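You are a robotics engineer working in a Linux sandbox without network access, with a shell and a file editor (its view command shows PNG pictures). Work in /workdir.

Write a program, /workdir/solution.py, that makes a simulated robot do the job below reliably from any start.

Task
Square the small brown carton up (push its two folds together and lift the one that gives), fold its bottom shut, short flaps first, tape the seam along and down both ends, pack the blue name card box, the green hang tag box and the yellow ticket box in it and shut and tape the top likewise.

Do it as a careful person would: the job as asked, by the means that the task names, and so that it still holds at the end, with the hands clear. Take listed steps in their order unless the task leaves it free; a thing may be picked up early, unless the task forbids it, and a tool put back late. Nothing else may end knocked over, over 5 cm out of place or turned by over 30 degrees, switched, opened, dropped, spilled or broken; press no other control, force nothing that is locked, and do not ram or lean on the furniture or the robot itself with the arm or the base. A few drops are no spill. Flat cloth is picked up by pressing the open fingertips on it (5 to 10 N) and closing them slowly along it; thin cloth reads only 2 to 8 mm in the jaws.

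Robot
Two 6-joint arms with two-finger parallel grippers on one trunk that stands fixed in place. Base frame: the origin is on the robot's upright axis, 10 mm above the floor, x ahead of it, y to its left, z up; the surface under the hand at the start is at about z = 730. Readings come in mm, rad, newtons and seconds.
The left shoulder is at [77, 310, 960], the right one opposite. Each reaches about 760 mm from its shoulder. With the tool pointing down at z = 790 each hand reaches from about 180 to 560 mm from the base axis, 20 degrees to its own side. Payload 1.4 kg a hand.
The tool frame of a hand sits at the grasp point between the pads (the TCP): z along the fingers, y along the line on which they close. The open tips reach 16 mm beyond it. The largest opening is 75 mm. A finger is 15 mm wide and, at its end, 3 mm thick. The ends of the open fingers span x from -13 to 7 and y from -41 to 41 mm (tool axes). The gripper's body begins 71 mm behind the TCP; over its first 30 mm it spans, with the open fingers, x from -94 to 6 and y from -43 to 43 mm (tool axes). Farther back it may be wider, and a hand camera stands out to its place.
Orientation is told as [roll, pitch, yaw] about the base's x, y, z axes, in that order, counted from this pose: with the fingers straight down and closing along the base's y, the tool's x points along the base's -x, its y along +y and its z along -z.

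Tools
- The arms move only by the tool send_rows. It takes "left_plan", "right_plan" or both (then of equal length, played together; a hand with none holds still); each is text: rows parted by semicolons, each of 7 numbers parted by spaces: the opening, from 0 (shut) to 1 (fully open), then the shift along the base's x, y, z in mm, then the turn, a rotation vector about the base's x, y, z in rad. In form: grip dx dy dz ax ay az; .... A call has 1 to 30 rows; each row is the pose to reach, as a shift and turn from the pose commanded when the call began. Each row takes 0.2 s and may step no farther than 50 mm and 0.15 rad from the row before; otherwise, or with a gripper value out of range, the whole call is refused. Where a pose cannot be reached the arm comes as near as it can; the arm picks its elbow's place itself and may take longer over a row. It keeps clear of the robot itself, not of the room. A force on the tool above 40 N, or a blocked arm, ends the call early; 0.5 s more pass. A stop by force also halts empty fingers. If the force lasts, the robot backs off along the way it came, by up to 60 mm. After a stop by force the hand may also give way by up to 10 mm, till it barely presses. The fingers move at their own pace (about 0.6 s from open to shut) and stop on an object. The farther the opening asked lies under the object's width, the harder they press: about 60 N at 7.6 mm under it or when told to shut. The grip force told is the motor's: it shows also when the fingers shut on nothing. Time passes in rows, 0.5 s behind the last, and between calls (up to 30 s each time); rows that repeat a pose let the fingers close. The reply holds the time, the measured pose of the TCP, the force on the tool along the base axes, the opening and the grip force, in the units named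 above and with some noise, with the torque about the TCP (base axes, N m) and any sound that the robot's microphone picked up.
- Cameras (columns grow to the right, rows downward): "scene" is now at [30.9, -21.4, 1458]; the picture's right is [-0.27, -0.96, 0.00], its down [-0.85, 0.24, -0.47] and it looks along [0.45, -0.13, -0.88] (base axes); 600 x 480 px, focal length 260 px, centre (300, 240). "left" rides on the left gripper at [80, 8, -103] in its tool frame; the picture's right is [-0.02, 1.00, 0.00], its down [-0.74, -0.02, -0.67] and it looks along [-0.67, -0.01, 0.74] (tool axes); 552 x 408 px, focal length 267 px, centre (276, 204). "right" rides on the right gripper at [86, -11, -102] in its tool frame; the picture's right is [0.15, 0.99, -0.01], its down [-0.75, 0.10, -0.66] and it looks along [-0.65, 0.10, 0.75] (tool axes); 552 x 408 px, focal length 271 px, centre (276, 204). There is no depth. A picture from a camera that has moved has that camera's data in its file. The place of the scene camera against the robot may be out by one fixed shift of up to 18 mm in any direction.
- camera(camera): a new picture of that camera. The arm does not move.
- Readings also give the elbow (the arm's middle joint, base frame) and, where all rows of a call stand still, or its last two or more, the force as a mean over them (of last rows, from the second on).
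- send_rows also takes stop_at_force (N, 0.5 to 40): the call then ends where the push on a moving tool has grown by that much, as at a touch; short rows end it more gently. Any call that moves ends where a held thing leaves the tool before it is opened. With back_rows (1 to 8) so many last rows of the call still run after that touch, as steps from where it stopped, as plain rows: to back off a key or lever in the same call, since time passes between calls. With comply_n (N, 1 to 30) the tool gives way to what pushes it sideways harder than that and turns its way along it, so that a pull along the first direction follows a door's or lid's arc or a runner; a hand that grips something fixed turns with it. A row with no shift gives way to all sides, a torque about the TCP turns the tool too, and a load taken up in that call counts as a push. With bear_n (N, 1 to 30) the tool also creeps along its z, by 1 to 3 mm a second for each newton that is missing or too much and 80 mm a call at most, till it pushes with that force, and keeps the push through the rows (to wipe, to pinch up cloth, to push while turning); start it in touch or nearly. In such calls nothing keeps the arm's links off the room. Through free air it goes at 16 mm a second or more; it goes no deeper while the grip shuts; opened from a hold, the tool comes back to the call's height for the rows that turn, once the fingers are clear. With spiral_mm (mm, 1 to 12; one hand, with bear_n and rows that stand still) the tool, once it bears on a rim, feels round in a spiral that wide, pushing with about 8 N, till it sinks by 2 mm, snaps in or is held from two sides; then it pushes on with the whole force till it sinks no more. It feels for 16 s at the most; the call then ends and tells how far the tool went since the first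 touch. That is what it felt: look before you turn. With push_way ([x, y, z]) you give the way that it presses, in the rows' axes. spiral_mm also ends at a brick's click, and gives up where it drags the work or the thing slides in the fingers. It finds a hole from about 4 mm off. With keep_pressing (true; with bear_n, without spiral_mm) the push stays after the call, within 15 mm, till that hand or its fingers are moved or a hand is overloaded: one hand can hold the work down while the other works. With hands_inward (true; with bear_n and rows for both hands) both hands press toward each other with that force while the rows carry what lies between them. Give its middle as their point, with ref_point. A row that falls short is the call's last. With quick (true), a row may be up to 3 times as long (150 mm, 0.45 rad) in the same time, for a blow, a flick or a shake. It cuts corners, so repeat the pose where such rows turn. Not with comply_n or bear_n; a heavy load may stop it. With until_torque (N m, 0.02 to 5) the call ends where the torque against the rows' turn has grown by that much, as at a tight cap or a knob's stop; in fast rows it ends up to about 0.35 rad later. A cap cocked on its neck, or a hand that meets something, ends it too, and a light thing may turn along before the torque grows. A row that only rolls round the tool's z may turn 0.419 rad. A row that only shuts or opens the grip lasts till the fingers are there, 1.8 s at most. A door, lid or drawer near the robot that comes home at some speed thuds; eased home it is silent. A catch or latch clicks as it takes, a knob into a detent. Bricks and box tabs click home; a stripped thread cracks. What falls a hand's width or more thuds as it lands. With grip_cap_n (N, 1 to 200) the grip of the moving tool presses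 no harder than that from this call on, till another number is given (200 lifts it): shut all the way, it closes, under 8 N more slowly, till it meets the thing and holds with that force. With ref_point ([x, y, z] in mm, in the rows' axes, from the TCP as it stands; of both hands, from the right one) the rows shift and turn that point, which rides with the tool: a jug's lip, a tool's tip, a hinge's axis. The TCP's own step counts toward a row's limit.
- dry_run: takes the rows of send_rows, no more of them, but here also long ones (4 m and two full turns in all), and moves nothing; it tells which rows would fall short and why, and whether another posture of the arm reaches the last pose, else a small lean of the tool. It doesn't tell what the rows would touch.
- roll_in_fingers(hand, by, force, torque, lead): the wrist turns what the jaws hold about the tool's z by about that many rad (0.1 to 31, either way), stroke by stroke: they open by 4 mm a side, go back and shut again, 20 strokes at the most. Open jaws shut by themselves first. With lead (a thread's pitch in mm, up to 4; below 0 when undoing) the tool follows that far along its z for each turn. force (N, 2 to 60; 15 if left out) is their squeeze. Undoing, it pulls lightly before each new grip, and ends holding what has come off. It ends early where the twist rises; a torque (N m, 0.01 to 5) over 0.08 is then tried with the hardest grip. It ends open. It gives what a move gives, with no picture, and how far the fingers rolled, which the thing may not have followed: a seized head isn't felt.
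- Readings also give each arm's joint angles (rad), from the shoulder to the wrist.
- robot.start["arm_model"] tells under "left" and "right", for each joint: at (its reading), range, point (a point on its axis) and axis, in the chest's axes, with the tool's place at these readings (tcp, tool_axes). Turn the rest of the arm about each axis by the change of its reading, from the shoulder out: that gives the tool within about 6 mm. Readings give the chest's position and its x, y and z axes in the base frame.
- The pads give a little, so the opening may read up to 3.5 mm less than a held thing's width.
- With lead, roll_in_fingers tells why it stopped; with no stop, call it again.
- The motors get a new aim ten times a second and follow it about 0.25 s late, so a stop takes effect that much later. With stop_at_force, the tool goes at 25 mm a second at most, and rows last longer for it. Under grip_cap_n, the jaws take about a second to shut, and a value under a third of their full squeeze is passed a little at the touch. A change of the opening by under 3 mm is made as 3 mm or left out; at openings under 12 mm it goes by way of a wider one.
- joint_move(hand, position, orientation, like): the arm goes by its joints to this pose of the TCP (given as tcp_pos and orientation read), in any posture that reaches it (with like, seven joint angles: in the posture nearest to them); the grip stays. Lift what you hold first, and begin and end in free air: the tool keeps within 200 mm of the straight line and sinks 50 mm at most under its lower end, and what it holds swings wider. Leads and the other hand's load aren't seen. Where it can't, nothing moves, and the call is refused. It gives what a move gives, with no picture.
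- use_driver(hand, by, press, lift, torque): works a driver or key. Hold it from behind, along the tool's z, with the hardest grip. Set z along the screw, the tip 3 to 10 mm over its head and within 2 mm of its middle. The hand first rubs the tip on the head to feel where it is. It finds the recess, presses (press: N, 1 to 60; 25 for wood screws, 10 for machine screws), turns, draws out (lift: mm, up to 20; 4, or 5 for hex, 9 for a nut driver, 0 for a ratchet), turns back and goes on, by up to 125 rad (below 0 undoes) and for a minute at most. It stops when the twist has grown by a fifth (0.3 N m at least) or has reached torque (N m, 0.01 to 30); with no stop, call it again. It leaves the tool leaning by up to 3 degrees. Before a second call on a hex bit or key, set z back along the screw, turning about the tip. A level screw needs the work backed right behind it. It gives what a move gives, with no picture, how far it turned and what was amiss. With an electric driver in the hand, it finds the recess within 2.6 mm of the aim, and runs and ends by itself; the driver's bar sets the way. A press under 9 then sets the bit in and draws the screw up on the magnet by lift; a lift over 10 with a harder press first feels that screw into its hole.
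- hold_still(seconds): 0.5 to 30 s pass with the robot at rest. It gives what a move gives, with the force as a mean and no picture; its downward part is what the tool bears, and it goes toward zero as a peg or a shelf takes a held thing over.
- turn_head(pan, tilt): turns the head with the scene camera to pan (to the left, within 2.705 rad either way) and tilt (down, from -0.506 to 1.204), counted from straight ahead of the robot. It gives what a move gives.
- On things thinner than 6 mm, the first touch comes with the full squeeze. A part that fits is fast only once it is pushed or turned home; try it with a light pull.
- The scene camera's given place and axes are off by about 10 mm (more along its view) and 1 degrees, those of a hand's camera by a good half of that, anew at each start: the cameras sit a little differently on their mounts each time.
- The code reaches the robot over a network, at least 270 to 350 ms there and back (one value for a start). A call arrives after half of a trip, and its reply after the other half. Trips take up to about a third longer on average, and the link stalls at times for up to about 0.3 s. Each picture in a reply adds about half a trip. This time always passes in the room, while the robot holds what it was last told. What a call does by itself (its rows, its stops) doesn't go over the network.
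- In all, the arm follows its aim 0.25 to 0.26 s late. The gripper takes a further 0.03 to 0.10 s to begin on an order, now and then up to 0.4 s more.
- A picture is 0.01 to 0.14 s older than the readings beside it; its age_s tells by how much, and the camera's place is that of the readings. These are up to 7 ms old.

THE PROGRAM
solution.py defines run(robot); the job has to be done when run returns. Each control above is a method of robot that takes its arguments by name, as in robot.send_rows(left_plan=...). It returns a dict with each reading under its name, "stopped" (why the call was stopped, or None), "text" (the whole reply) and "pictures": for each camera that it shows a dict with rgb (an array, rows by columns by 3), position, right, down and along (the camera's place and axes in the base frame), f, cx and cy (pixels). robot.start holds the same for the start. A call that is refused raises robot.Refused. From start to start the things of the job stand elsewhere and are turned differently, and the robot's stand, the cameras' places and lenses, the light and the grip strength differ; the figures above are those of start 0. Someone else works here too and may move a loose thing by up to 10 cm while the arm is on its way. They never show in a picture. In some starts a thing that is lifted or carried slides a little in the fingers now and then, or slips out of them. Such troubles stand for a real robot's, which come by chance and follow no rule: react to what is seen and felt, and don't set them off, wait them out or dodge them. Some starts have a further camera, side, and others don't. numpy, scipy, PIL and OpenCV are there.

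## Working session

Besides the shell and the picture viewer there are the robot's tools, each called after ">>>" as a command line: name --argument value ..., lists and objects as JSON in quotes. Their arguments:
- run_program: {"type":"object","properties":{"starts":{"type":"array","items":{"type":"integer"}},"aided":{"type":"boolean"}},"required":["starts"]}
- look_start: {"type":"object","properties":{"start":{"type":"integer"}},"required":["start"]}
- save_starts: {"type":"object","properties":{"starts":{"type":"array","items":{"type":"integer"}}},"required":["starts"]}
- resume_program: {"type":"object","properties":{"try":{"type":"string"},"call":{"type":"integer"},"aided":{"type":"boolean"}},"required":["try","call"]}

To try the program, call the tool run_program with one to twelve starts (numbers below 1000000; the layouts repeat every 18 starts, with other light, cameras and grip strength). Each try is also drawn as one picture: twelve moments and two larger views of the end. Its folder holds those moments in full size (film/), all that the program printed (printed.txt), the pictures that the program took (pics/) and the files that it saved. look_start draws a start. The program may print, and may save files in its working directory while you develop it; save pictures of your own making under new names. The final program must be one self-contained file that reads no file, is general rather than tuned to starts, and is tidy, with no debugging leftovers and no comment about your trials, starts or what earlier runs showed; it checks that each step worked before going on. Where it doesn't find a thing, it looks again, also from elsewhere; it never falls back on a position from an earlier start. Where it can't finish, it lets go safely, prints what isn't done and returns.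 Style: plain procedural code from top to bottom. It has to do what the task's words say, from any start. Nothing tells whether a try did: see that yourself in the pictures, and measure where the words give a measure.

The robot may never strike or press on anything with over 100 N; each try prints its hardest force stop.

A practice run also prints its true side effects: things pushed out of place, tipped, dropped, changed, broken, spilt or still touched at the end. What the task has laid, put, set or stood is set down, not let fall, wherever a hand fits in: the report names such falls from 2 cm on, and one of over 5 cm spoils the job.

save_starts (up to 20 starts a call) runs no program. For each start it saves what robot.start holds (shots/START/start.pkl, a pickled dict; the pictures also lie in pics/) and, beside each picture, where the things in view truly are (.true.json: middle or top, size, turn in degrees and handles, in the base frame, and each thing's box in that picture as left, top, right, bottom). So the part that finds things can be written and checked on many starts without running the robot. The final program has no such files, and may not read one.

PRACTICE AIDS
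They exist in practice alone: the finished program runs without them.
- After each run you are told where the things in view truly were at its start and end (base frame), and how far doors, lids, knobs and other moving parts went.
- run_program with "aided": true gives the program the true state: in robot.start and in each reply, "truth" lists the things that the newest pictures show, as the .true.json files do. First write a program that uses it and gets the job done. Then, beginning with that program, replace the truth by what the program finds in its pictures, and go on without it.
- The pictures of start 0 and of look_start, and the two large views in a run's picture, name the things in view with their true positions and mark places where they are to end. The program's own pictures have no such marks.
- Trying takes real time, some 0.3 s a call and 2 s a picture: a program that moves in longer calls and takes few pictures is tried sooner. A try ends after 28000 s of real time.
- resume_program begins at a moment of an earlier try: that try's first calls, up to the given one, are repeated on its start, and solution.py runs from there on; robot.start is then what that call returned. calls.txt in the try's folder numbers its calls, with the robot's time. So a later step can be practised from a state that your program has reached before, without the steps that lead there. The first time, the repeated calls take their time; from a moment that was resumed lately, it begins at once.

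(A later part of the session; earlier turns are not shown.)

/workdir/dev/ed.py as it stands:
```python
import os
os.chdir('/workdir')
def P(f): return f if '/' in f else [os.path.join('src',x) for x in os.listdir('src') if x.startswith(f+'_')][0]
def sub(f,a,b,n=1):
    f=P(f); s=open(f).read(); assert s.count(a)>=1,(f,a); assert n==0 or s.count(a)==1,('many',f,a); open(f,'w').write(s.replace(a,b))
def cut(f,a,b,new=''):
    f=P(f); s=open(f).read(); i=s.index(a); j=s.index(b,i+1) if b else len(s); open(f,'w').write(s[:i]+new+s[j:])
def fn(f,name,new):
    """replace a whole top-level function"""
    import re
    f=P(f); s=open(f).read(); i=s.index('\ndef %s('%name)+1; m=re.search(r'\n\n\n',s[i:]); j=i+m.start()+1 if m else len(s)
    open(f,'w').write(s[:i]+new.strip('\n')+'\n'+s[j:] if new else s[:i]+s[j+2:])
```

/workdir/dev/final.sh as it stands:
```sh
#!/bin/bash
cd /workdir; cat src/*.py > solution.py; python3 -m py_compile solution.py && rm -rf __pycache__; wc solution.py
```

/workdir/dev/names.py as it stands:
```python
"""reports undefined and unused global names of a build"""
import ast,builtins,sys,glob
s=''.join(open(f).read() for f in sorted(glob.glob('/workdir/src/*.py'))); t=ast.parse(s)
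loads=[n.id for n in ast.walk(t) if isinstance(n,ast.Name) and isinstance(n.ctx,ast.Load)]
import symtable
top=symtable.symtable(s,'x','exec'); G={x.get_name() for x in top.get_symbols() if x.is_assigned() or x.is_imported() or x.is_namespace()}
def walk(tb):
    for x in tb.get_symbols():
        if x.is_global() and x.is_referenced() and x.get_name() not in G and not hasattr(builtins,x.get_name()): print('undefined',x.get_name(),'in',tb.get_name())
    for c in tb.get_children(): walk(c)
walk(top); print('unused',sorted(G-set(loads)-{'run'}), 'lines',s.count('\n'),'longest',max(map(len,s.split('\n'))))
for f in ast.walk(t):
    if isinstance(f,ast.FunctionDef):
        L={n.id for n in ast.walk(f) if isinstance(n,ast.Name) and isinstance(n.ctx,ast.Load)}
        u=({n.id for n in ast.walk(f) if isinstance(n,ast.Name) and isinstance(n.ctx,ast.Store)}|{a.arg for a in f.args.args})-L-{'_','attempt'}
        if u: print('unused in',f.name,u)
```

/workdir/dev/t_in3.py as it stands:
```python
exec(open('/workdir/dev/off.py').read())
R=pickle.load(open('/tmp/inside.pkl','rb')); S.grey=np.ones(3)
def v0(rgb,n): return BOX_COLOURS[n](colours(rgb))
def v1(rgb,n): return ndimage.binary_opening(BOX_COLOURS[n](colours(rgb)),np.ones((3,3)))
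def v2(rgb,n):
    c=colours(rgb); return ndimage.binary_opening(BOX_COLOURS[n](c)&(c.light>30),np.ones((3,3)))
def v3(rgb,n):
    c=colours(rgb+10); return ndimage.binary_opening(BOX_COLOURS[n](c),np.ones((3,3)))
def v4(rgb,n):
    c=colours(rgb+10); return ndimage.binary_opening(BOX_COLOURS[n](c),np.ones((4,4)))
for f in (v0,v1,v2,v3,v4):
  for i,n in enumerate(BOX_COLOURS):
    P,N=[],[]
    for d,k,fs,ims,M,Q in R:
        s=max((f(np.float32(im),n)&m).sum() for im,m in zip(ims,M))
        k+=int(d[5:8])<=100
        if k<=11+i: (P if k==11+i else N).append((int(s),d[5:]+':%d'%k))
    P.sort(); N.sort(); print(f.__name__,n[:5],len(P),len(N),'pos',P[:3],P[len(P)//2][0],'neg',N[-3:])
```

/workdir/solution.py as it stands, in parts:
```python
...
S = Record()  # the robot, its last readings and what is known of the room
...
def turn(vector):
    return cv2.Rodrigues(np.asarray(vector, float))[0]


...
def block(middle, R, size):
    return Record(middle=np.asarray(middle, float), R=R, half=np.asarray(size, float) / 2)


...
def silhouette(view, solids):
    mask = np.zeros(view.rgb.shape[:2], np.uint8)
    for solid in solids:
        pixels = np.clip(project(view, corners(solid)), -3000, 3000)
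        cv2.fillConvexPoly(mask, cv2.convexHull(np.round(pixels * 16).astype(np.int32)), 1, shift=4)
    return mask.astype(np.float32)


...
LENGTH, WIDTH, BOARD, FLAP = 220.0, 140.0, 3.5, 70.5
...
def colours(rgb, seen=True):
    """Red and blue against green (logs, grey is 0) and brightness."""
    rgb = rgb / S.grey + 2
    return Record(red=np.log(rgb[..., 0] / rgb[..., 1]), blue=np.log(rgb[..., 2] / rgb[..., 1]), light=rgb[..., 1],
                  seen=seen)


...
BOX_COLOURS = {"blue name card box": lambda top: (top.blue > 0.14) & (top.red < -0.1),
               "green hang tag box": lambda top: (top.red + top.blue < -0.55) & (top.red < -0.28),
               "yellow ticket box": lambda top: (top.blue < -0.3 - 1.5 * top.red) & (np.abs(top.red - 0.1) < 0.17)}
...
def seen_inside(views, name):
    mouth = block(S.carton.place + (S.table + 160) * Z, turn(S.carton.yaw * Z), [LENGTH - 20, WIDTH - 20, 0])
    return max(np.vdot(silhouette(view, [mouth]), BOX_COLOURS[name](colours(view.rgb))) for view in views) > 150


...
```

View /workdir/dev/m1.png

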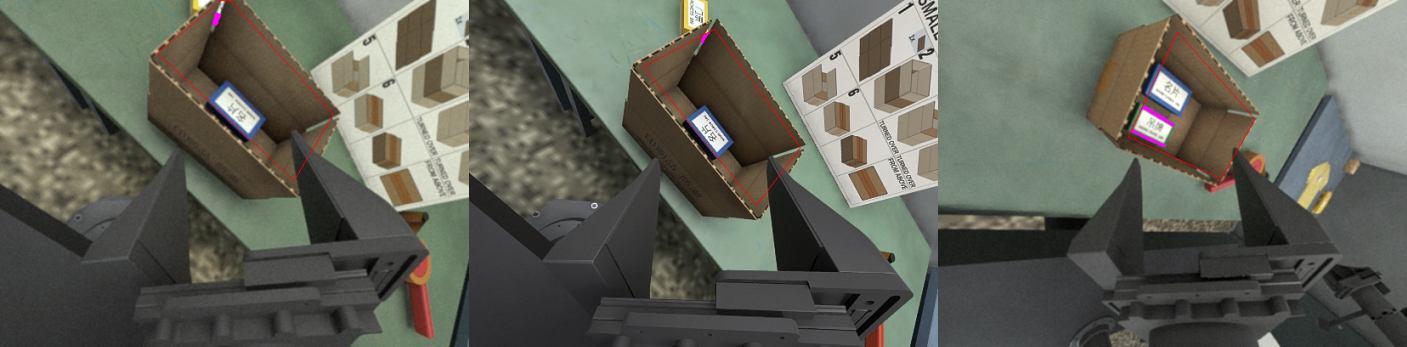

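```bash
cd /workdir && sed -i 's/for f in (v0,v1,v2,v3,v4)/for f in (v1,)/; s/&m).sum() for im,m in zip(ims,M))/\&m\&q).sum() for im,m,q in zip(ims,M,Q))/' dev/t_in3.py && python3 dev/t_in3.py; cat src/h_fold.py | sed -n 1,120p
```

```text
v1 blue  51 30 pos [(776, '100_start101:11'), (900, '100_start104:11'), (901, '101_start118:11')] 1317 neg [(0, '112_start153:10'), (0, '112_start154:10'), (0, '112_start155:10')]
v1 green 51 81 pos [(366, '101_start118:12'), (473, '107_start133:12'), (493, '099_start88:12')] 879 neg [(0, '112_start154:11'), (0, '112_start155:10'), (0, '112_start155:11')]
v1 yello 51 132 pos [(815, '100_start103:13'), (1008, '099_start88:13'), (1085, '101_start125:13')] 1520 neg [(0, '112_start155:12'), (9, '112_start146:12'), (36, '112_start146:10')]

# ---------------------------------------------------------------- folding the flaps

CREASE = 380.0  # N mm that fold a long flap
HOLDING_FORCE = 19
SEAM_HEIGHT = 165, 98  # over the table, with the bottom up and with the top up


def upper_end():
    return BOTTOM if S.carton.stance[2, 2] > 0 else TOP


def on_flap(k, angle, radius):
    """The place on an upper flap's outer face at this distance from its hinge, and the way that shuts it."""
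    wall = panels(S.carton)[3 * k]
    inward, c, s = wall.R[:, 1], np.cos(angle * DEG), np.sin(angle * DEG)
    hinge, way = wall.middle + wall.half[2] * Z + BOARD / 2 * inward, c * inward - s * Z
    return hinge + radius * (c * Z + s * inward) - BOARD * way, way


def set_flaps(ks, angle):
    keep_carton(with_flaps(S.carton, upper_end(), ks, angle))


def pad_on_flap(k, angle, radius, R, opening, face):
    """The fingers astride an upper flap, one pad bending it from its outer (1) or inner (-1) face."""
    place, way = on_flap(k, angle, radius)
    finger = -face * np.sign(R[:, 1] @ on_flap(k, 0, 0)[1])
    force = min(1, abs(angle) / 15) * CREASE * (WIDTH / LENGTH if k % 2 else 1) / radius
    return aim(place + BOARD * (face < 0) * way, R, opening, face * force * way, TIP + finger * opening / 2 * Y)


def come_astride(paths):
    ready = {hand: changed(path[0], -19 * unit(path[1].push)) for hand, path in paths.items()}
    travel(**{hand: changed(ready[hand], 45 * Z) for hand in HANDS})
    check_carton()
    settle(*HANDS, within=3)
    move(10, **ready)


def push_through(paths, most=12):
    """Takes the hands through their goals in step; a hand that lags pushes harder.

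    Tells whether they got through, and still feel the flaps at the end."""
    extra = dict.fromkeys(paths, 0.0)
    for stage in zip(*paths.values()):
        stage = dict(zip(paths, stage))
        for attempt in range(5):
            move(6, **{hand: changed(goal, push=goal.push + extra[hand] * unit(goal.push)) for hand, goal in stage.items()})
            lags = {hand: (goal.place - where(hand, goal.point)) @ unit(goal.push) for hand, goal in stage.items()}
            for hand, lag in lags.items():
                force = np.linalg.norm(stage[hand].push)
                extra[hand] = np.clip(extra[hand] + 0.13 * lag, -force, most - force)
            if max(lags.values()) < 5:
                break
        if max(lags.values()) > 14:
            return False
    return all(extra[hand] > -0.85 * np.linalg.norm(goal.push) for hand, goal in stage.items())


def spread_long_flaps():
    """A long flap that leans inward stands in the short ones' way. Both hands bend the long flaps a little outward."""
    leftward = heading(wrap(S.carton.yaw - np.pi / 2, np.pi) + np.pi / 2)
    paths = {hand: [pad_on_flap(k, angle, 52, tool_axes(-Z - 0.7 * SIDE[hand] * leftward, SIDE[hand] * leftward), 40, -1)
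                    for angle in (0, -10, -18, -25)] for hand, k in zip(HANDS, (facing(X), facing(-X)))}
    come_astride(paths)
    push_through({hand: path[1:] for hand, path in paths.items()})
    move(10, **{hand: [path[0], changed(path[0], 50 * Z)] for hand, path in paths.items()})


def push_short_flaps():
    """Both hands fold the short flaps at once, and far past level, as the card springs back."""
    keep_carton(carton_with(S.carton, shear=np.pi / 2))
    u, ks = heading(wrap(S.carton.yaw + np.pi / 2, np.pi) - np.pi / 2), [facing(Y), facing(-Y)]

    def pushing(hand, k, angle):
        radius, tilt = np.interp(angle, [90, 165], [50, 46]), np.interp(angle, [110, 165], [18, 6])
        opening = np.interp(angle, [0, 30, 90, 120], [46, 28, 28, 12])
        return pad_on_flap(k, angle, radius, leaning(SIDE[hand] * u, tilt, 20), opening, 1)

    paths = {hand: [pushing(hand, k, angle) for angle in range(0, 166, 15)] for hand, k in zip(HANDS, ks)}
    come_astride(paths)
    if not push_through({hand: path[1:-1] for hand, path in paths.items()}):
        back_off(*HANDS, up=110, opening=46)
        return False
    move(6, **{hand: path[-1] for hand, path in paths.items()})
    move(10, **{hand: [changed(goal, push=NONE) for goal in paths[hand][:5:-1]]
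                + [changed(paths[hand][6], 85 * Z - SIDE[hand] * 50 * u, push=NONE)] for hand in HANDS})
    set_flaps(ks, 88)
    return True


def fold_short_flaps():
    for attempt in range(3):
        bring_carton(S.folding, S.carton.stance)
        folded = push_short_flaps()
        locate_carton([S.carton], shear=0.04)
        if folded:
            return
        spread_long_flaps()
        locate_carton([S.carton], shear=0.04)
    raise Failed("the short flaps do not fold")


def flap_angle(k):
    return S.carton.flaps[upper_end(), k] / DEG


def see_long_flaps(*angles):
    """Finds at which of the angles each long flap stands, from how much it hides of the gap between the short flaps."""
    set_flaps([0, 2], angles[0])
    carton, view = locate_carton([S.carton], shear=0.03), look("scene")
    picture = colours(cv2.GaussianBlur(view.rgb, (0, 0), 0.8))
    card = is_card(picture) & (silhouette(view, panels(carton)) > 0)
    lit = card & (picture.light > 0.5 * np.percentile(picture.light[card], 75))
    gap = block(carton.place + (S.table + SEAM_HEIGHT[upper_end()]) * Z, turn(carton.yaw * Z), [LENGTH - 2 * FLAP - 16, WIDTH, 0])

    def hidden(k, angle):
        flap = panels(with_flaps(carton, upper_end(), k, angle))[3 * k + 1 + upper_end()]
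        return np.vdot(silhouette(view, [gap]) * silhouette(view, [flap]), 2.0 * lit - 1)
```

```bash
cd /workdir && python3 - <<'E'
exec(open('/workdir/dev/ed.py').read())
fn('j','seen_inside','''def seen_inside(views, name):
    """Whether the box's colour shows through the carton's mouth, in a patch: thin fringes come in any colour."""
    mouth, body = (block(S.carton.place + (S.table + up) * Z, turn(S.carton.yaw * Z), size)
                   for up, size in ((160, [LENGTH - 20, WIDTH - 20, 0]), (45, [LENGTH, WIDTH, 80])))
    patches = [ndimage.binary_opening(BOX_COLOURS[name](colours(view.rgb)), np.ones((3, 3))) for view in views]
    return any(np.vdot(silhouette(view, [mouth]) * silhouette(view, [body]), found) > 150 for view, found in zip(views, patches))
''')
E
python3 dev/names.py; dev/final.sh; grep -n "def seen_inside" -A10 solution.py
```

```text
unused [] lines 2620 longest 136
  2620  15885 121634 solution.py
2506:def seen_inside(views, name):
2507-    """Whether the box's colour shows through the carton's mouth, in a patch: thin fringes come in any colour."""
2508-    mouth, body = (block(S.carton.place + (S.table + up) * Z, turn(S.carton.yaw * Z), size)
2509-                   for up, size in ((160, [LENGTH - 20, WIDTH - 20, 0]), (45, [LENGTH, WIDTH, 80])))
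2510-    patches = [ndimage.binary_opening(BOX_COLOURS[name](colours(view.rgb)), np.ones((3, 3))) for view in views]
2511-    return any(np.vdot(silhouette(view, [mouth]) * silhouette(view, [body]), found) > 150 for view, found in zip(views, patches))
2512-
2513-
2514-def pack(name):
2515-    for attempt in range(10):
2516-        if name not in S.things and seen_inside(inspect_carton("left"), name):
```

>>> run_program --starts '[169,164,166,167,168,170,173,174,175,176,177,178]'

```text
start 169: the program ran to its end; ended at 1832 s after 730 calls; force stops 0; side effects: none; picture: runs/116_start169/film.png
truly, at the start (base frame, mm): small brown carton middle [532.0, -206.0, 751.0], turned -102.0 degrees; blue name card box middle [475.0, 6.0, 766.0], turned 175.0 degrees; small brown carton inside top [493.0, -198.0, 823.0], turned -102.0 degrees; green hang tag box middle [491.0, 162.0, 766.0], turned -11.0 degrees; yellow ticket box middle [642.0, 138.0, 766.0], turned -136.0 degrees; small brown carton front bottom flap middle [452.0, -189.0, 751.0], turned to 0.0 degrees (shut 90.0, open 0.0); small brown carton left bottom flap middle [464.0, -151.0, 758.0], turned to 0.0 degrees (shut 90.0, open 0.0); small brown carton back bottom flap middle [424.0, -327.0, 760.0], turned to 0.0 degrees (shut 90.0, open 0.0); small brown carton left wall middle [540.0, -166.0, 758.0], turned to 2.0 degrees (shut 90.0, open 0.0); small brown carton back wall middle [504.0, -343.0, 760.0], turned to 178.0 degrees (shut 90.0, open 0.0); small brown carton left top flap middle [616.0, -182.0, 758.0], turned to 0.0 degrees (shut 90.0, open 0.0); small brown carton front top flap middle [612.0, -222.0, 751.0], turned to 0.0 degrees (shut 90.0, open 0.0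); small brown carton back top flap middle [584.0, -359.0, 760.0], turned to 0.0 degrees (shut 90.0, open 0.0)
truly, at the end (base frame, mm): small brown carton middle [437.0, 132.0, 797.0], turned -3.0 degrees; blue name card box middle [438.0, 101.0, 773.0], turned 178.0 degrees; small brown carton inside top [433.0, 60.0, 757.0], turned -3.0 degrees; green hang tag box middle [439.0, 29.0, 773.0], turned -2.0 degrees; yellow ticket box middle [435.0, 50.0, 805.0], turned -93.0 degrees; red tape gun middle [537.0, -597.0, 779.0], turned -5.0 degrees
truly, parts that move: small brown carton front bottom flap turns from 90 (shut) to 0 (open) degrees: 0 at the start, -5 to 90.3 on the way, 90 at the end; small brown carton left bottom flap turns from 90 (shut) to 0 (open) degrees: 0 at the start, 0 to 158.5 on the way, 89.7 at the end; small brown carton back bottom flap turns from 90 (shut) to 0 (open) degrees: 0 at the start, -4.7 to 90.4 on the way, 90.1 at the end; small brown carton left wall turns from 90 (shut) to 0 (open) degrees: 2 at the start, 2 to 135 on the way, 87.7 at the end; small brown carton back wall turns from 90 (shut) to 0 (open) degrees: 178 at the start, 45 to 178 on the way, 92.3 at the end; small brown carton left top flap turns from 90 (shut) to 0 (open) degrees: 0 at the start, -2.4 to 155.5 on the way, 90 at the end; small brown carton front top flap turns from 90 (shut) to 0 (open) degrees: 0 at the start, -1.4 to 90.4 on the way, 90.3 at the end; small brown carton back top flap turns from 90 (shut) to 0 (open) degrees: 0 at the start, -1.8 to 90.3 on the way, 90.3 at the end
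The carton is packed, and taped at the bottom and the top.

start 164: the program ran to its end; ended at 1657 s after 687 calls; force stops 0; side effects: none; picture: runs/116_start164/film.png
truly, at the start (base frame, mm): small brown carton middle [357.0, -120.0, 735.0], turned -75.0 degrees; blue name card box middle [359.0, 54.0, 750.0], turned -6.0 degrees; small brown carton inside top [319.0, -131.0, 807.0], turned -75.0 degrees; green hang tag box middle [301.0, 190.0, 750.0], turned 82.0 degrees; yellow ticket box middle [467.0, 122.0, 750.0], turned 165.0 degrees; small brown carton left bottom flap middle [272.0, -102.0, 742.0], turned to 0.0 degrees (shut 90.0, open 0.0); small brown carton front bottom flap middle [279.0, -142.0, 735.0], turned to 0.0 degrees (shut 90.0, open 0.0); small brown carton left wall middle [347.0, -82.0, 742.0], turned to 2.0 degrees (shut 90.0, open 0.0); small brown carton back bottom flap middle [316.0, -277.0, 744.0], turned to 0.0 degrees (shut 90.0, open 0.0); small brown carton back wall middle [394.0, -255.0, 744.0], turned to 178.0 degrees (shut 90.0, open 0.0); small brown carton left top flap middle [421.0, -61.0, 742.0], turned to 0.0 degrees (shut 90.0, open 0.0); small brown carton front top flap middle [436.0, -99.0, 735.0], turned to 0.0 degrees (shut 90.0, open 0.0); small brown carton back top flap middle [473.0, -234.0, 744.0], turned to 0.0 degrees (shut 90.0, open 0.0); leaflet middle [680.0, -180.0, 866.0], turned -84.0 degrees
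truly, at the end (base frame, mm): small brown carton middle [451.0, 171.0, 781.0], turned -9.0 degrees; blue name card box middle [446.0, 140.0, 757.0], turned -9.0 degrees; green hang tag box middle [432.0, 68.0, 757.0], turned 172.0 degrees; yellow ticket box middle [439.0, 90.0, 791.0], turned -99.0 degrees; red tape gun middle [482.0, -520.0, 763.0], turned -41.0 degrees; small brown carton left top flap middle [366.0, 112.0, 823.0], turned to 90.1 degrees (shut 90.0, open 0.0); small brown carton front top flap middle [445.0, 136.0, 826.0], turned to 90.3 degrees (shut 90.0, open 0.0)
truly, parts that move: small brown carton left bottom flap turns from 90 (shut) to 0 (open) degrees: 0 at the start, 0 to 159.1 on the way, 89.8 at the end; small brown carton front bottom flap turns from 90 (shut) to 0 (open) degrees: 0 at the start, -2.4 to 90.4 on the way, 90 at the end; small brown carton left wall turns from 90 (shut) to 0 (open) degrees: 2 at the start, 2 to 135 on the way, 88.7 at the end; small brown carton back bottom flap turns from 90 (shut) to 0 (open) degrees: 0 at the start, -2.7 to 90.4 on the way, 90 at the end; small brown carton back wall turns from 90 (shut) to 0 (open) degrees: 178 at the start, 45 to 178 on the way, 91.3 at the end; small brown carton left top flap turns from 90 (shut) to 0 (open) degrees: 0 at the start, -1.8 to 155.3 on the way, 90.1 at the end; small brown carton front top flap turns from 90 (shut) to 0 (open) degrees: 0 at the start, -1.9 to 90.4 on the way, 90.3 at the end; small brown carton back top flap turns from 90 (shut) to 0 (open) degrees: 0 at the start, -2.5 to 90.4 on the way, 90.3 at the end
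The carton is packed, and taped at the bottom and the top.

start 166: the program ran to its end; ended at 1719 s after 685 calls; force stops 0; side effects: none; picture: runs/116_start166/film.png
truly, at the start (base frame, mm): small brown carton middle [332.0, -135.0, 739.0], turned -93.0 degrees; blue name card box middle [216.0, 116.0, 753.0], turned -56.0 degrees; small brown carton inside top [293.0, -133.0, 810.0], turned -93.0 degrees; green hang tag box middle [467.0, 127.0, 753.0], turned -155.0 degrees; yellow ticket box middle [349.0, 198.0, 753.0], turned 151.0 degrees; small brown carton left wall middle [334.0, -95.0, 745.0], turned to 2.0 degrees (shut 90.0, open 0.0); small brown carton left top flap middle [412.0, -100.0, 745.0], turned to 0.0 degrees (shut 90.0, open 0.0); small brown carton front top flap middle [413.0, -140.0, 739.0], turned to 0.0 degrees (shut 90.0, open 0.0); small brown carton left bottom flap middle [257.0, -91.0, 745.0], turned to 0.0 degrees (shut 90.0, open 0.0); small brown carton front bottom flap middle [251.0, -131.0, 739.0], turned to 0.0 degrees (shut 90.0, open 0.0); small brown carton back wall middle [324.0, -275.0, 747.0], turned to 178.0 degrees (shut 90.0, open 0.0); small brown carton back top flap middle [405.0, -280.0, 747.0], turned to 0.0 degrees (shut 90.0, open 0.0); small brown carton back bottom flap middle [243.0, -270.0, 747.0], turned to 0.0 degrees (shut 90.0, open 0.0); leaflet middle [698.0, -227.0, 870.0], turned -92.0 degrees; red tape gun middle [333.0, -542.0, 766.0], turned 7.0 degrees
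truly, at the end (base frame, mm): small brown carton middle [455.0, 157.0, 784.0], turned -10.0 degrees; blue name card box middle [450.0, 126.0, 760.0], turned -10.0 degrees; green hang tag box middle [434.0, 54.0, 760.0], turned 170.0 degrees; yellow ticket box middle [443.0, 80.0, 792.0], turned -101.0 degrees; red tape gun middle [335.0, -542.0, 766.0], turned 7.0 degrees; small brown carton left top flap middle [370.0, 101.0, 826.0], turned to 90.1 degrees (shut 90.0, open 0.0); small brown carton front top flap middle [448.0, 122.0, 830.0], turned to 90.4 degrees (shut 90.0, open 0.0)
truly, parts that move: small brown carton left wall turns from 90 (shut) to 0 (open) degrees: 2 at the start, 2 to 135 on the way, 87.8 at the end; small brown carton left top flap turns from 90 (shut) to 0 (open) degrees: 0 at the start, -2.1 to 153.8 on the way, 90.1 at the end; small brown carton front top flap turns from 90 (shut) to 0 (open) degrees: 0 at the start, -2 to 90.4 on the way, 90.4 at the end; small brown carton left bottom flap turns from 90 (shut) to 0 (open) degrees: 0 at the start, 0 to 158.6 on the way, 89.8 at the end; small brown carton front bottom flap turns from 90 (shut) to 0 (open) degrees: 0 at the start, -3.7 to 90.3 on the way, 90 at the end; small brown carton back wall turns from 90 (shut) to 0 (open) degrees: 178 at the start, 45 to 178 on the way, 92.2 at the end; small brown carton back top flap turns from 90 (shut) to 0 (open) degrees: 0 at the start, -1.8 to 90.3 on the way, 90.3 at the end; small brown carton back bottom flap turns from 90 (shut) to 0 (open) degrees: 0 at the start, -4.1 to 90.4 on the way, 90 at the end
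The carton is packed, and taped at the bottom and the top.

start 167: the program ran to its end; ended at 1647 s after 676 calls; force stops 0; side effects: none; picture: runs/116_start167/film.png
truly, at the start (base frame, mm): small brown carton middle [422.0, -135.0, 738.0], turned -49.0 degrees; blue name card box middle [534.0, 209.0, 753.0], turned 8.0 degrees; small brown carton inside top [392.0, -161.0, 810.0], turned -49.0 degrees; green hang tag box middle [350.0, 74.0, 753.0], turned -4.0 degrees; yellow ticket box middle [378.0, 202.0, 753.0], turned 178.0 degrees; small brown carton left bottom flap middle [337.0, -155.0, 744.0], turned to 0.0 degrees (shut 90.0, open 0.0); small brown carton left wall middle [396.0, -105.0, 744.0], turned to 2.0 degrees (shut 90.0, open 0.0); small brown carton front bottom flap middle [360.0, -188.0, 738.0], turned to 0.0 degrees (shut 90.0, open 0.0); small brown carton left top flap middle [454.0, -54.0, 744.0], turned to 0.0 degrees (shut 90.0, open 0.0); small brown carton front top flap middle [483.0, -82.0, 738.0], turned to 0.0 degrees (shut 90.0, open 0.0); small brown carton back bottom flap middle [451.0, -294.0, 747.0], turned to 0.0 degrees (shut 90.0, open 0.0); small brown carton back wall middle [513.0, -241.0, 747.0], turned to 178.0 degrees (shut 90.0, open 0.0); small brown carton back top flap middle [575.0, -188.0, 747.0], turned to 0.0 degrees (shut 90.0, open 0.0)
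truly, at the end (base frame, mm): small brown carton middle [439.0, 123.0, 784.0], turned -6.0 degrees; blue name card box middle [434.0, 92.0, 760.0], turned -6.0 degrees; small brown carton inside top [432.0, 52.0, 744.0], turned -6.0 degrees; green hang tag box middle [427.0, 18.0, 760.0], turned -6.0 degrees; yellow ticket box middle [432.0, 43.0, 793.0], turned -96.0 degrees; red tape gun middle [465.0, -507.0, 765.0], turned -39.0 degrees
truly, parts that move: small brown carton left bottom flap turns from 90 (shut) to 0 (open) degrees: 0 at the start, 0 to 158.7 on the way, 89.8 at the end; small brown carton left wall turns from 90 (shut) to 0 (open) degrees: 2 at the start, 2 to 135 on the way, 87.8 at the end; small brown carton front bottom flap turns from 90 (shut) to 0 (open) degrees: 0 at the start, -4.6 to 90.3 on the way, 90 at the end; small brown carton left top flap turns from 90 (shut) to 0 (open) degrees: 0 at the start, -2.2 to 154.7 on the way, 90 at the end; small brown carton front top flap turns from 90 (shut) to 0 (open) degrees: 0 at the start, -2.6 to 90.4 on the way, 90.3 at the end; small brown carton back bottom flap turns from 90 (shut) to 0 (open) degrees: 0 at the start, -4.4 to 90.4 on the way, 90 at the end; small brown carton back wall turns from 90 (shut) to 0 (open) degrees: 178 at the start, 45 to 178 on the way, 92.2 at the end; small brown carton back top flap turns from 90 (shut) to 0 (open) degrees: 0 at the start, -1.5 to 90.3 on the way, 90.3 at the end
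The carton is packed, and taped at the bottom and the top.

start 168: the program ran to its end; ended at 1533 s after 613 calls; force stops 0; side effects: none; picture: runs/116_start168/film.png
truly, at the start (base frame, mm): small brown carton middle [353.0, -149.0, 744.0], turned -83.0 degrees; blue name card box middle [452.0, 46.0, 760.0], turned -81.0 degrees; small brown carton inside top [314.0, -153.0, 816.0], turned -83.0 degrees; green hang tag box middle [290.0, 114.0, 760.0], turned 148.0 degrees; yellow ticket box middle [610.0, 116.0, 760.0], turned 1.0 degrees; small brown carton left bottom flap middle [271.0, -118.0, 750.0], turned to 0.0 degrees (shut 90.0, open 0.0); small brown carton left wall middle [348.0, -109.0, 750.0], turned to 2.0 degrees (shut 90.0, open 0.0); small brown carton front bottom flap middle [272.0, -159.0, 744.0], turned to 0.0 degrees (shut 90.0, open 0.0); small brown carton left top flap middle [425.0, -99.0, 750.0], turned to 0.0 degrees (shut 90.0, open 0.0); small brown carton front top flap middle [434.0, -138.0, 744.0], turned to 0.0 degrees (shut 90.0, open 0.0); small brown carton back bottom flap middle [290.0, -298.0, 753.0], turned to 0.0 degrees (shut 90.0, open 0.0); small brown carton back wall middle [371.0, -287.0, 753.0], turned to 178.0 degrees (shut 90.0, open 0.0); small brown carton back top flap middle [451.0, -277.0, 753.0], turned to 0.0 degrees (shut 90.0, open 0.0); leaflet middle [712.0, -190.0, 875.0], turned -84.0 degrees
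truly, at the end (base frame, mm): small brown carton middle [458.0, 172.0, 790.0], turned -8.0 degrees; blue name card box middle [456.0, 141.0, 767.0], turned -8.0 degrees; green hang tag box middle [444.0, 69.0, 767.0], turned 170.0 degrees; yellow ticket box middle [448.0, 88.0, 801.0], turned 82.0 degrees; red tape gun middle [348.0, -604.0, 771.0], turned 71.0 degrees; small brown carton left top flap middle [375.0, 113.0, 831.0], turned to 90.0 degrees (shut 90.0, open 0.0); small brown carton front top flap middle [453.0, 137.0, 835.0], turned to 90.4 degrees (shut 90.0, open 0.0); small brown carton left wall middle [339.0, 117.0, 790.0], turned to 88.1 degrees (shut 90.0, open 0.0)
truly, parts that move: small brown carton left bottom flap turns from 90 (shut) to 0 (open) degrees: 0 at the start, 0 to 157.7 on the way, 89.7 at the end; small brown carton left wall turns from 90 (shut) to 0 (open) degrees: 2 at the start, 2 to 135 on the way, 88.1 at the end; small brown carton front bottom flap turns from 90 (shut) to 0 (open) degrees: 0 at the start, -3.4 to 90.3 on the way, 90 at the end; small brown carton left top flap turns from 90 (shut) to 0 (open) degrees: 0 at the start, -1.7 to 155.3 on the way, 90 at the end; small brown carton front top flap turns from 90 (shut) to 0 (open) degrees: 0 at the start, -1.4 to 90.4 on the way, 90.4 at the end; small brown carton back bottom flap turns from 90 (shut) to 0 (open) degrees: 0 at the start, -3.5 to 90.4 on the way, 90 at the end; small brown carton back wall turns from 90 (shut) to 0 (open) degrees: 178 at the start, 45 to 178 on the way, 91.9 at the end; small brown carton back top flap turns from 90 (shut) to 0 (open) degrees: 0 at the start, -1.9 to 90.3 on the way, 90.3 at the end
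The carton is packed, and taped at the bottom and the top.

start 170: the program ran to its end; ended at 1620 s after 627 calls; force stops 0; side effects: none; picture: runs/116_start170/film.png
truly, at the start (base frame, mm): small brown carton middle [371.0, -106.0, 740.0], turned -82.0 degrees; blue name card box middle [249.0, 232.0, 756.0], turned -115.0 degrees; small brown carton inside top [332.0, -112.0, 811.0], turned -82.0 degrees; green hang tag box middle [436.0, 98.0, 756.0], turned 95.0 degrees; yellow ticket box middle [439.0, 277.0, 756.0], turned 11.0 degrees; small brown carton left bottom flap middle [288.0, -77.0, 746.0], turned to 0.0 degrees (shut 90.0, open 0.0); small brown carton front bottom flap middle [290.0, -118.0, 740.0], turned to 0.0 degrees (shut 90.0, open 0.0); small brown carton left wall middle [365.0, -66.0, 746.0], turned to 2.0 degrees (shut 90.0, open 0.0); small brown carton left top flap middle [442.0, -55.0, 746.0], turned to 0.0 degrees (shut 90.0, open 0.0); small brown carton back bottom flap middle [310.0, -256.0, 749.0], turned to 0.0 degrees (shut 90.0, open 0.0); small brown carton front top flap middle [451.0, -94.0, 740.0], turned to 0.0 degrees (shut 90.0, open 0.0); small brown carton back wall middle [391.0, -244.0, 749.0], turned to 178.0 degrees (shut 90.0, open 0.0); small brown carton back top flap middle [471.0, -233.0, 749.0], turned to 0.0 degrees (shut 90.0, open 0.0)
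truly, at the end (base frame, mm): small brown carton middle [434.0, -12.0, 785.0], turned -29.0 degrees; blue name card box middle [415.0, -38.0, 763.0], turned 151.0 degrees; green hang tag box middle [386.0, -108.0, 763.0], turned 150.0 degrees; yellow ticket box middle [395.0, -86.0, 798.0], turned 60.0 degrees; red tape gun middle [466.0, -507.0, 767.0], turned 16.0 degrees
truly, parts that move: small brown carton left bottom flap turns from 90 (shut) to 0 (open) degrees: 0 at the start, 0 to 159.4 on the way, 89.7 at the end; small brown carton front bottom flap turns from 90 (shut) to 0 (open) degrees: 0 at the start, -4.3 to 90.3 on the way, 90 at the end; small brown carton left wall turns from 90 (shut) to 0 (open) degrees: 2 at the start, 2 to 135 on the way, 88.9 at the end; small brown carton left top flap turns from 90 (shut) to 0 (open) degrees: 0 at the start, -1.9 to 155.4 on the way, 90.6 at the end; small brown carton back bottom flap turns from 90 (shut) to 0 (open) degrees: 0 at the start, -3.9 to 90.4 on the way, 90 at the end; small brown carton front top flap turns from 90 (shut) to 0 (open) degrees: 0 at the start, -1.5 to 90.4 on the way, 90.4 at the end; small brown carton back wall turns from 90 (shut) to 0 (open) degrees: 178 at the start, 45 to 178 on the way, 91.1 at the end; small brown carton back top flap turns from 90 (shut) to 0 (open) degrees: 0 at the start, -1.7 to 90.3 on the way, 90.3 at the end
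The carton is packed, and taped at the bottom and the top.

start 173: the program ran to its end; ended at 1718 s after 663 calls; force stops 0; side effects: none; picture: runs/116_start173/film.png
truly, at the start (base frame, mm): blue name card box middle [357.0, 25.0, 761.0], turned -24.0 degrees; small brown carton inside top [376.0, -168.0, 816.0], turned -85.0 degrees; green hang tag box middle [495.0, 44.0, 761.0], turned 36.0 degrees; yellow ticket box middle [656.0, 61.0, 761.0], turned -112.0 degrees; small brown carton back bottom flap middle [347.0, -311.0, 753.0], turned to 0.0 degrees (shut 90.0, open 0.0); small brown carton front bottom flap middle [335.0, -171.0, 744.0], turned to 0.0 degrees (shut 90.0, open 0.0); small brown carton left bottom flap middle [335.0, -131.0, 751.0], turned to 0.0 degrees (shut 90.0, open 0.0); small brown carton back wall middle [428.0, -303.0, 753.0], turned to 178.0 degrees (shut 90.0, open 0.0); small brown carton left wall middle [412.0, -124.0, 751.0], turned to 2.0 degrees (shut 90.0, open 0.0); small brown carton back top flap middle [509.0, -296.0, 753.0], turned to 0.0 degrees (shut 90.0, open 0.0); small brown carton front top flap middle [497.0, -157.0, 744.0], turned to 0.0 degrees (shut 90.0, open 0.0); small brown carton left top flap middle [489.0, -117.0, 751.0], turned to 0.0 degrees (shut 90.0, open 0.0); red tape gun middle [457.0, -535.0, 772.0], turned -6.0 degrees
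truly, at the end (base frame, mm): small brown carton middle [455.0, 118.0, 790.0], turned -7.0 degrees; blue name card box middle [446.0, 88.0, 768.0], turned -6.0 degrees; small brown carton inside top [446.0, 47.0, 750.0], turned -7.0 degrees; green hang tag box middle [444.0, 13.0, 768.0], turned -8.0 degrees; yellow ticket box middle [447.0, 31.0, 803.0], turned 83.0 degrees; red tape gun middle [458.0, -536.0, 772.0], turned -6.0 degrees
truly, parts that move: small brown carton back bottom flap turns from 90 (shut) to 0 (open) degrees: 0 at the start, -3.6 to 90.4 on the way, 90 at the end; small brown carton front bottom flap turns from 90 (shut) to 0 (open) degrees: 0 at the start, -4.1 to 90.3 on the way, 90 at the end; small brown carton left bottom flap turns from 90 (shut) to 0 (open) degrees: 0 at the start, 0 to 157.4 on the way, 89.7 at the end; small brown carton back wall turns from 90 (shut) to 0 (open) degrees: 178 at the start, 45 to 178 on the way, 91.6 at the end; small brown carton left wall turns from 90 (shut) to 0 (open) degrees: 2 at the start, 2 to 135 on the way, 88.4 at the end; small brown carton back top flap turns from 90 (shut) to 0 (open) degrees: 0 at the start, -2.1 to 90.3 on the way, 90.2 at the end; small brown carton front top flap turns from 90 (shut) to 0 (open) degrees: 0 at the start, -1.5 to 90.4 on the way, 90.4 at the end; small brown carton left top flap turns from 90 (shut) to 0 (open) degrees: 0 at the start, -2 to 155.6 on the way, 90 at the end
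The carton is packed, and taped at the bottom and the top.

start 174: the program ran to its end; ended at 1788 s after 693 calls; force stops 0; side effects: none; picture: runs/116_start174/film.png
truly, at the start (base frame, mm): blue name card box middle [439.0, -74.0, 749.0], turned 99.0 degrees; small brown carton inside top [398.0, -257.0, 806.0], turned -97.0 degrees; green hang tag box middle [573.0, 32.0, 749.0], turned -12.0 degrees; yellow ticket box middle [445.0, 60.0, 749.0], turned 146.0 degrees; small brown carton front bottom flap middle [356.0, -252.0, 734.0], turned to 0.0 degrees (shut 90.0, open 0.0); small brown carton left bottom flap middle [365.0, -213.0, 740.0], turned to 0.0 degrees (shut 90.0, open 0.0); small brown carton left wall middle [442.0, -223.0, 740.0], turned to 2.0 degrees (shut 90.0, open 0.0); small brown carton back bottom flap middle [339.0, -391.0, 743.0], turned to 0.0 degrees (shut 90.0, open 0.0); small brown carton back wall middle [419.0, -401.0, 743.0], turned to 178.0 degrees (shut 90.0, open 0.0); small brown carton left top flap middle [519.0, -232.0, 740.0], turned to 0.0 degrees (shut 90.0, open 0.0); small brown carton front top flap middle [517.0, -273.0, 734.0], turned to 0.0 degrees (shut 90.0, open 0.0); small brown carton back top flap middle [500.0, -411.0, 743.0], turned to 0.0 degrees (shut 90.0, open 0.0); red tape gun middle [365.0, -610.0, 761.0], turned 34.0 degrees; leaflet middle [703.0, -302.0, 865.0], turned -92.0 degrees; purple sample pad middle [402.0, 792.0, 748.0], turned -94.0 degrees; pad rest middle [443.0, 789.0, 739.0], turned -94.0 degrees
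truly, at the end (base frame, mm): small brown carton middle [440.0, 127.0, 780.0], turned -6.0 degrees; blue name card box middle [441.0, 95.0, 756.0], turned 174.0 degrees; small brown carton inside top [433.0, 56.0, 740.0], turned -6.0 degrees; green hang tag box middle [434.0, 23.0, 756.0], turned -4.0 degrees; yellow ticket box middle [435.0, 38.0, 788.0], turned -96.0 degrees; red tape gun middle [365.0, -611.0, 761.0], turned 33.0 degrees; pink sample pad middle [319.0, 799.0, 748.0], turned -94.0 degrees
truly, parts that move: small brown carton front bottom flap turns from 90 (shut) to 0 (open) degrees: 0 at the start, -4.5 to 90.3 on the way, 90.2 at the end; small brown carton left bottom flap turns from 90 (shut) to 0 (open) degrees: 0 at the start, 0 to 158.7 on the way, 89.7 at the end; small brown carton left wall turns from 90 (shut) to 0 (open) degrees: 2 at the start, 2 to 135 on the way, 87.6 at the end; small brown carton back bottom flap turns from 90 (shut) to 0 (open) degrees: 0 at the start, -4.1 to 90.4 on the way, 90.2 at the end; small brown carton back wall turns from 90 (shut) to 0 (open) degrees: 178 at the start, 45 to 178 on the way, 92.4 at the end; small brown carton left top flap turns from 90 (shut) to 0 (open) degrees: 0 at the start, -2 to 156 on the way, 90 at the end; small brown carton front top flap turns from 90 (shut) to 0 (open) degrees: 0 at the start, -2.6 to 90.4 on the way, 90.4 at the end; small brown carton back top flap turns from 90 (shut) to 0 (open) degrees: 0 at the start, -2.4 to 90.3 on the way, 90.3 at the end
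The carton is packed, and taped at the bottom and the top.

start 175: the program ran to its end; ended at 1545 s after 617 calls; force stops 0; side effects: none; picture: runs/116_start175/film.png
truly, at the start (base frame, mm): small brown carton middle [268.0, -211.0, 742.0], turned -65.0 degrees; blue name card box middle [500.0, -56.0, 756.0], turned -17.0 degrees; small brown carton inside top [232.0, -228.0, 814.0], turned -65.0 degrees; green hang tag box middle [214.0, 105.0, 756.0], turned -149.0 degrees; yellow ticket box middle [347.0, 18.0, 756.0], turned -123.0 degrees; small brown carton left top flap middle [321.0, -142.0, 749.0], turned to 0.0 degrees (shut 90.0, open 0.0); small brown carton back wall middle [328.0, -338.0, 751.0], turned to 178.0 degrees (shut 90.0, open 0.0); small brown carton left wall middle [251.0, -175.0, 749.0], turned to 2.0 degrees (shut 90.0, open 0.0); small brown carton back top flap middle [401.0, -303.0, 751.0], turned to 0.0 degrees (shut 90.0, open 0.0); small brown carton front top flap middle [342.0, -177.0, 742.0], turned to 0.0 degrees (shut 90.0, open 0.0); small brown carton back bottom flap middle [254.0, -372.0, 751.0], turned to 0.0 degrees (shut 90.0, open 0.0); small brown carton front bottom flap middle [194.0, -246.0, 742.0], turned to 0.0 degrees (shut 90.0, open 0.0); small brown carton left bottom flap middle [181.0, -208.0, 749.0], turned to 0.0 degrees (shut 90.0, open 0.0); leaflet middle [696.0, -351.0, 873.0], turned -93.0 degrees
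truly, at the end (base frame, mm): small brown carton middle [444.0, 109.0, 788.0], turned -6.0 degrees; blue name card box middle [443.0, 73.0, 764.0], turned -7.0 degrees; small brown carton inside top [437.0, 38.0, 748.0], turned -6.0 degrees; green hang tag box middle [430.0, 3.0, 763.0], turned 175.0 degrees; yellow ticket box middle [438.0, 33.0, 795.0], turned 85.0 degrees; red tape gun middle [381.0, -640.0, 770.0], turned 31.0 degrees
truly, parts that move: small brown carton left top flap turns from 90 (shut) to 0 (open) degrees: 0 at the start, -2.1 to 156.4 on the way, 90.2 at the end; small brown carton back wall turns from 90 (shut) to 0 (open) degrees: 178 at the start, 45 to 178 on the way, 91.4 at the end; small brown carton left wall turns from 90 (shut) to 0 (open) degrees: 2 at the start, 2 to 135 on the way, 88.6 at the end; small brown carton back top flap turns from 90 (shut) to 0 (open) degrees: 0 at the start, -2 to 90.4 on the way, 90.4 at the end; small brown carton front top flap turns from 90 (shut) to 0 (open) degrees: 0 at the start, -1.9 to 90.3 on the way, 90.2 at the end; small brown carton back bottom flap turns from 90 (shut) to 0 (open) degrees: 0 at the start, -4.2 to 90.4 on the way, 90 at the end; small brown carton front bottom flap turns from 90 (shut) to 0 (open) degrees: 0 at the start, -4.2 to 90.4 on the way, 90 at the end; small brown carton left bottom flap turns from 90 (shut) to 0 (open) degrees: 0 at the start, 0 to 160.5 on the way, 89.7 at the end
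The carton is packed, and taped at the bottom and the top.

start 176: the program ran to its end; ended at 1756 s after 664 calls; force stops 0; side effects: none; picture: runs/116_start176/film.png
truly, at the start (base frame, mm): blue name card box middle [530.0, -48.0, 767.0], turned 75.0 degrees; small brown carton inside top [496.0, -238.0, 822.0], turned -115.0 degrees; green hang tag box middle [654.0, 31.0, 767.0], turned -136.0 degrees; yellow ticket box middle [401.0, 11.0, 767.0], turned 100.0 degrees; small brown carton back bottom flap middle [399.0, -347.0, 759.0], turned to 0.0 degrees (shut 90.0, open 0.0); small brown carton front bottom flap middle [458.0, -220.0, 750.0], turned to 0.0 degrees (shut 90.0, open 0.0); small brown carton left bottom flap middle [478.0, -185.0, 756.0], turned to 0.0 degrees (shut 90.0, open 0.0); small brown carton back wall middle [473.0, -381.0, 759.0], turned to 178.0 degrees (shut 90.0, open 0.0); small brown carton left wall middle [548.0, -218.0, 756.0], turned to 2.0 degrees (shut 90.0, open 0.0); small brown carton back top flap middle [547.0, -415.0, 759.0], turned to 0.0 degrees (shut 90.0, open 0.0); small brown carton front top flap middle [605.0, -288.0, 750.0], turned to 0.0 degrees (shut 90.0, open 0.0); small brown carton left top flap middle [619.0, -250.0, 756.0], turned to 0.0 degrees (shut 90.0, open 0.0)
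truly, at the end (base frame, mm): small brown carton middle [429.0, 112.0, 796.0], turned -1.0 degrees; blue name card box middle [428.0, 81.0, 774.0], turned 179.0 degrees; small brown carton inside top [428.0, 40.0, 756.0], turned -1.0 degrees; green hang tag box middle [429.0, 8.0, 774.0], turned 179.0 degrees; yellow ticket box middle [427.0, 24.0, 810.0], turned -91.0 degrees
truly, parts that move: small brown carton back bottom flap turns from 90 (shut) to 0 (open) degrees: 0 at the start, -3.6 to 90.4 on the way, 90.1 at the end; small brown carton front bottom flap turns from 90 (shut) to 0 (open) degrees: 0 at the start, -3.7 to 90.3 on the way, 90 at the end; small brown carton left bottom flap turns from 90 (shut) to 0 (open) degrees: 0 at the start, 0 to 156 on the way, 89.7 at the end; small brown carton back wall turns from 90 (shut) to 0 (open) degrees: 178 at the start, 45 to 178 on the way, 91 at the end; small brown carton left wall turns from 90 (shut) to 0 (open) degrees: 2 at the start, 2 to 135 on the way, 89 at the end; small brown carton back top flap turns from 90 (shut) to 0 (open) degrees: 0 at the start, -1.2 to 90.4 on the way, 90.3 at the end; small brown carton front top flap turns from 90 (shut) to 0 (open) degrees: 0 at the start, -1.2 to 90.4 on the way, 90.3 at the end; small brown carton left top flap turns from 90 (shut) to 0 (open) degrees: 0 at the start, -2.2 to 156.4 on the way, 90.1 at the end
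Trouble with packing the green hang tag box: the left arm is held up on its way
The carton is packed, and taped at the bottom and the top.

start 177: the program ran to its end; ended at 1860 s after 729 calls; force stops 0; side effects: none; picture: runs/116_start177/film.png
truly, at the start (base frame, mm): small brown carton middle [428.0, -238.0, 743.0], turned -18.0 degrees; blue name card box middle [346.0, 56.0, 758.0], turned 31.0 degrees; small brown carton inside top [416.0, -276.0, 815.0], turned -18.0 degrees; green hang tag box middle [474.0, -10.0, 758.0], turned -110.0 degrees; yellow ticket box middle [631.0, -115.0, 758.0], turned 129.0 degrees; small brown carton left bottom flap middle [367.0, -300.0, 749.0], turned to 0.0 degrees (shut 90.0, open 0.0); small brown carton left wall middle [390.0, -226.0, 749.0], turned to 2.0 degrees (shut 90.0, open 0.0); small brown carton front bottom flap middle [404.0, -316.0, 743.0], turned to 0.0 degrees (shut 90.0, open 0.0); small brown carton left top flap middle [413.0, -152.0, 749.0], turned to 0.0 degrees (shut 90.0, open 0.0); small brown carton front top flap middle [453.0, -160.0, 743.0], turned to 0.0 degrees (shut 90.0, open 0.0); small brown carton back bottom flap middle [537.0, -358.0, 752.0], turned to 0.0 degrees (shut 90.0, open 0.0); small brown carton back wall middle [562.0, -280.0, 752.0], turned to 178.0 degrees (shut 90.0, open 0.0); small brown carton back top flap middle [586.0, -203.0, 752.0], turned to 0.0 degrees (shut 90.0, open 0.0); small brown carton right top flap middle [623.0, -218.0, 745.0], turned to -0.0 degrees (shut 90.0, open 0.0); red tape gun middle [438.0, -609.0, 770.0], turned -27.0 degrees
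truly, at the end (base frame, mm): small brown carton middle [447.0, 114.0, 789.0], turned -7.0 degrees; blue name card box middle [446.0, 77.0, 765.0], turned 172.0 degrees; small brown carton inside top [439.0, 43.0, 749.0], turned -7.0 degrees; green hang tag box middle [448.0, 10.0, 764.0], turned -6.0 degrees; yellow ticket box middle [441.0, 36.0, 799.0], turned -96.0 degrees; red tape gun middle [438.0, -608.0, 770.0], turned -27.0 degrees
truly, parts that move: small brown carton left bottom flap turns from 90 (shut) to 0 (open) degrees: 0 at the start, 0 to 160 on the way, 89.7 at the end; small brown carton left wall turns from 90 (shut) to 0 (open) degrees: 2 at the start, 2 to 135 on the way, 87.8 at the end; small brown carton front bottom flap turns from 90 (shut) to 0 (open) degrees: 0 at the start, -4.4 to 90.4 on the way, 90 at the end; small brown carton left top flap turns from 90 (shut) to 0 (open) degrees: 0 at the start, -2 to 157.1 on the way, 90 at the end; small brown carton front top flap turns from 90 (shut) to 0 (open) degrees: 0 at the start, -1.4 to 90.3 on the way, 90.3 at the end; small brown carton back bottom flap turns from 90 (shut) to 0 (open) degrees: 0 at the start, -3.4 to 90.4 on the way, 90 at the end; small brown carton back wall turns from 90 (shut) to 0 (open) degrees: 178 at the start, 45 to 178 on the way, 92.2 at the end; small brown carton back top flap turns from 90 (shut) to 0 (open) degrees: 0 at the start, -1.5 to 90.4 on the way, 90.3 at the end
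The carton is packed, and taped at the bottom and the top.

start 178: the program ran to its end; ended at 2124 s after 911 calls; force stops 0; side effects: none; picture: runs/116_start178/film.png
truly, at the start (base frame, mm): small brown carton middle [424.0, -162.0, 750.0], turned -85.0 degrees; blue name card box middle [404.0, 37.0, 764.0], turned -4.0 degrees; small brown carton inside top [385.0, -165.0, 821.0], turned -85.0 degrees; green hang tag box middle [636.0, 88.0, 764.0], turned 57.0 degrees; yellow ticket box middle [509.0, 126.0, 764.0], turned 92.0 degrees; small brown carton left bottom flap middle [344.0, -128.0, 756.0], turned to 0.0 degrees (shut 90.0, open 0.0); small brown carton front bottom flap middle [343.0, -169.0, 750.0], turned to 0.0 degrees (shut 90.0, open 0.0); small brown carton left wall middle [421.0, -122.0, 756.0], turned to 2.0 degrees (shut 90.0, open 0.0); small brown carton back bottom flap middle [356.0, -308.0, 758.0], turned to 0.0 degrees (shut 90.0, open 0.0); small brown carton left top flap middle [498.0, -115.0, 756.0], turned to 0.0 degrees (shut 90.0, open 0.0); small brown carton back wall middle [437.0, -301.0, 758.0], turned to 178.0 degrees (shut 90.0, open 0.0); small brown carton front top flap middle [505.0, -155.0, 750.0], turned to 0.0 degrees (shut 90.0, open 0.0); small brown carton back top flap middle [518.0, -294.0, 758.0], turned to 0.0 degrees (shut 90.0, open 0.0)
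truly, at the end (base frame, mm): small brown carton middle [449.0, 111.0, 795.0], turned -5.0 degrees; blue name card box middle [444.0, 80.0, 771.0], turned -5.0 degrees; small brown carton inside top [442.0, 39.0, 756.0], turned -5.0 degrees; green hang tag box middle [442.0, 5.0, 771.0], turned -6.0 degrees; yellow ticket box middle [441.0, 26.0, 803.0], turned -95.0 degrees
truly, parts that move: small brown carton left bottom flap turns from 90 (shut) to 0 (open) degrees: 0 at the start, 0 to 159.3 on the way, 89.7 at the end; small brown carton front bottom flap turns from 90 (shut) to 0 (open) degrees: 0 at the start, -2.5 to 90.3 on the way, 90 at the end; small brown carton left wall turns from 90 (shut) to 0 (open) degrees: 2 at the start, 2 to 135 on the way, 89.5 at the end; small brown carton back bottom flap turns from 90 (shut) to 0 (open) degrees: 0 at the start, -2.6 to 90.4 on the way, 90 at the end; small brown carton left top flap turns from 90 (shut) to 0 (open) degrees: 0 at the start, -2.1 to 156.2 on the way, 90.1 at the end; small brown carton back wall turns from 90 (shut) to 0 (open) degrees: 178 at the start, 45 to 178 on the way, 90.5 at the end; small brown carton front top flap turns from 90 (shut) to 0 (open) degrees: 0 at the start, -0.7 to 90.5 on the way, 90.4 at the end; small brown carton back top flap turns from 90 (shut) to 0 (open) degrees: 0 at the start, -1.2 to 90.4 on the way, 90.3 at the end
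Trouble with taping the top: the tape does not stick on the far end
The carton is packed, and taped at the bottom and the top.
```

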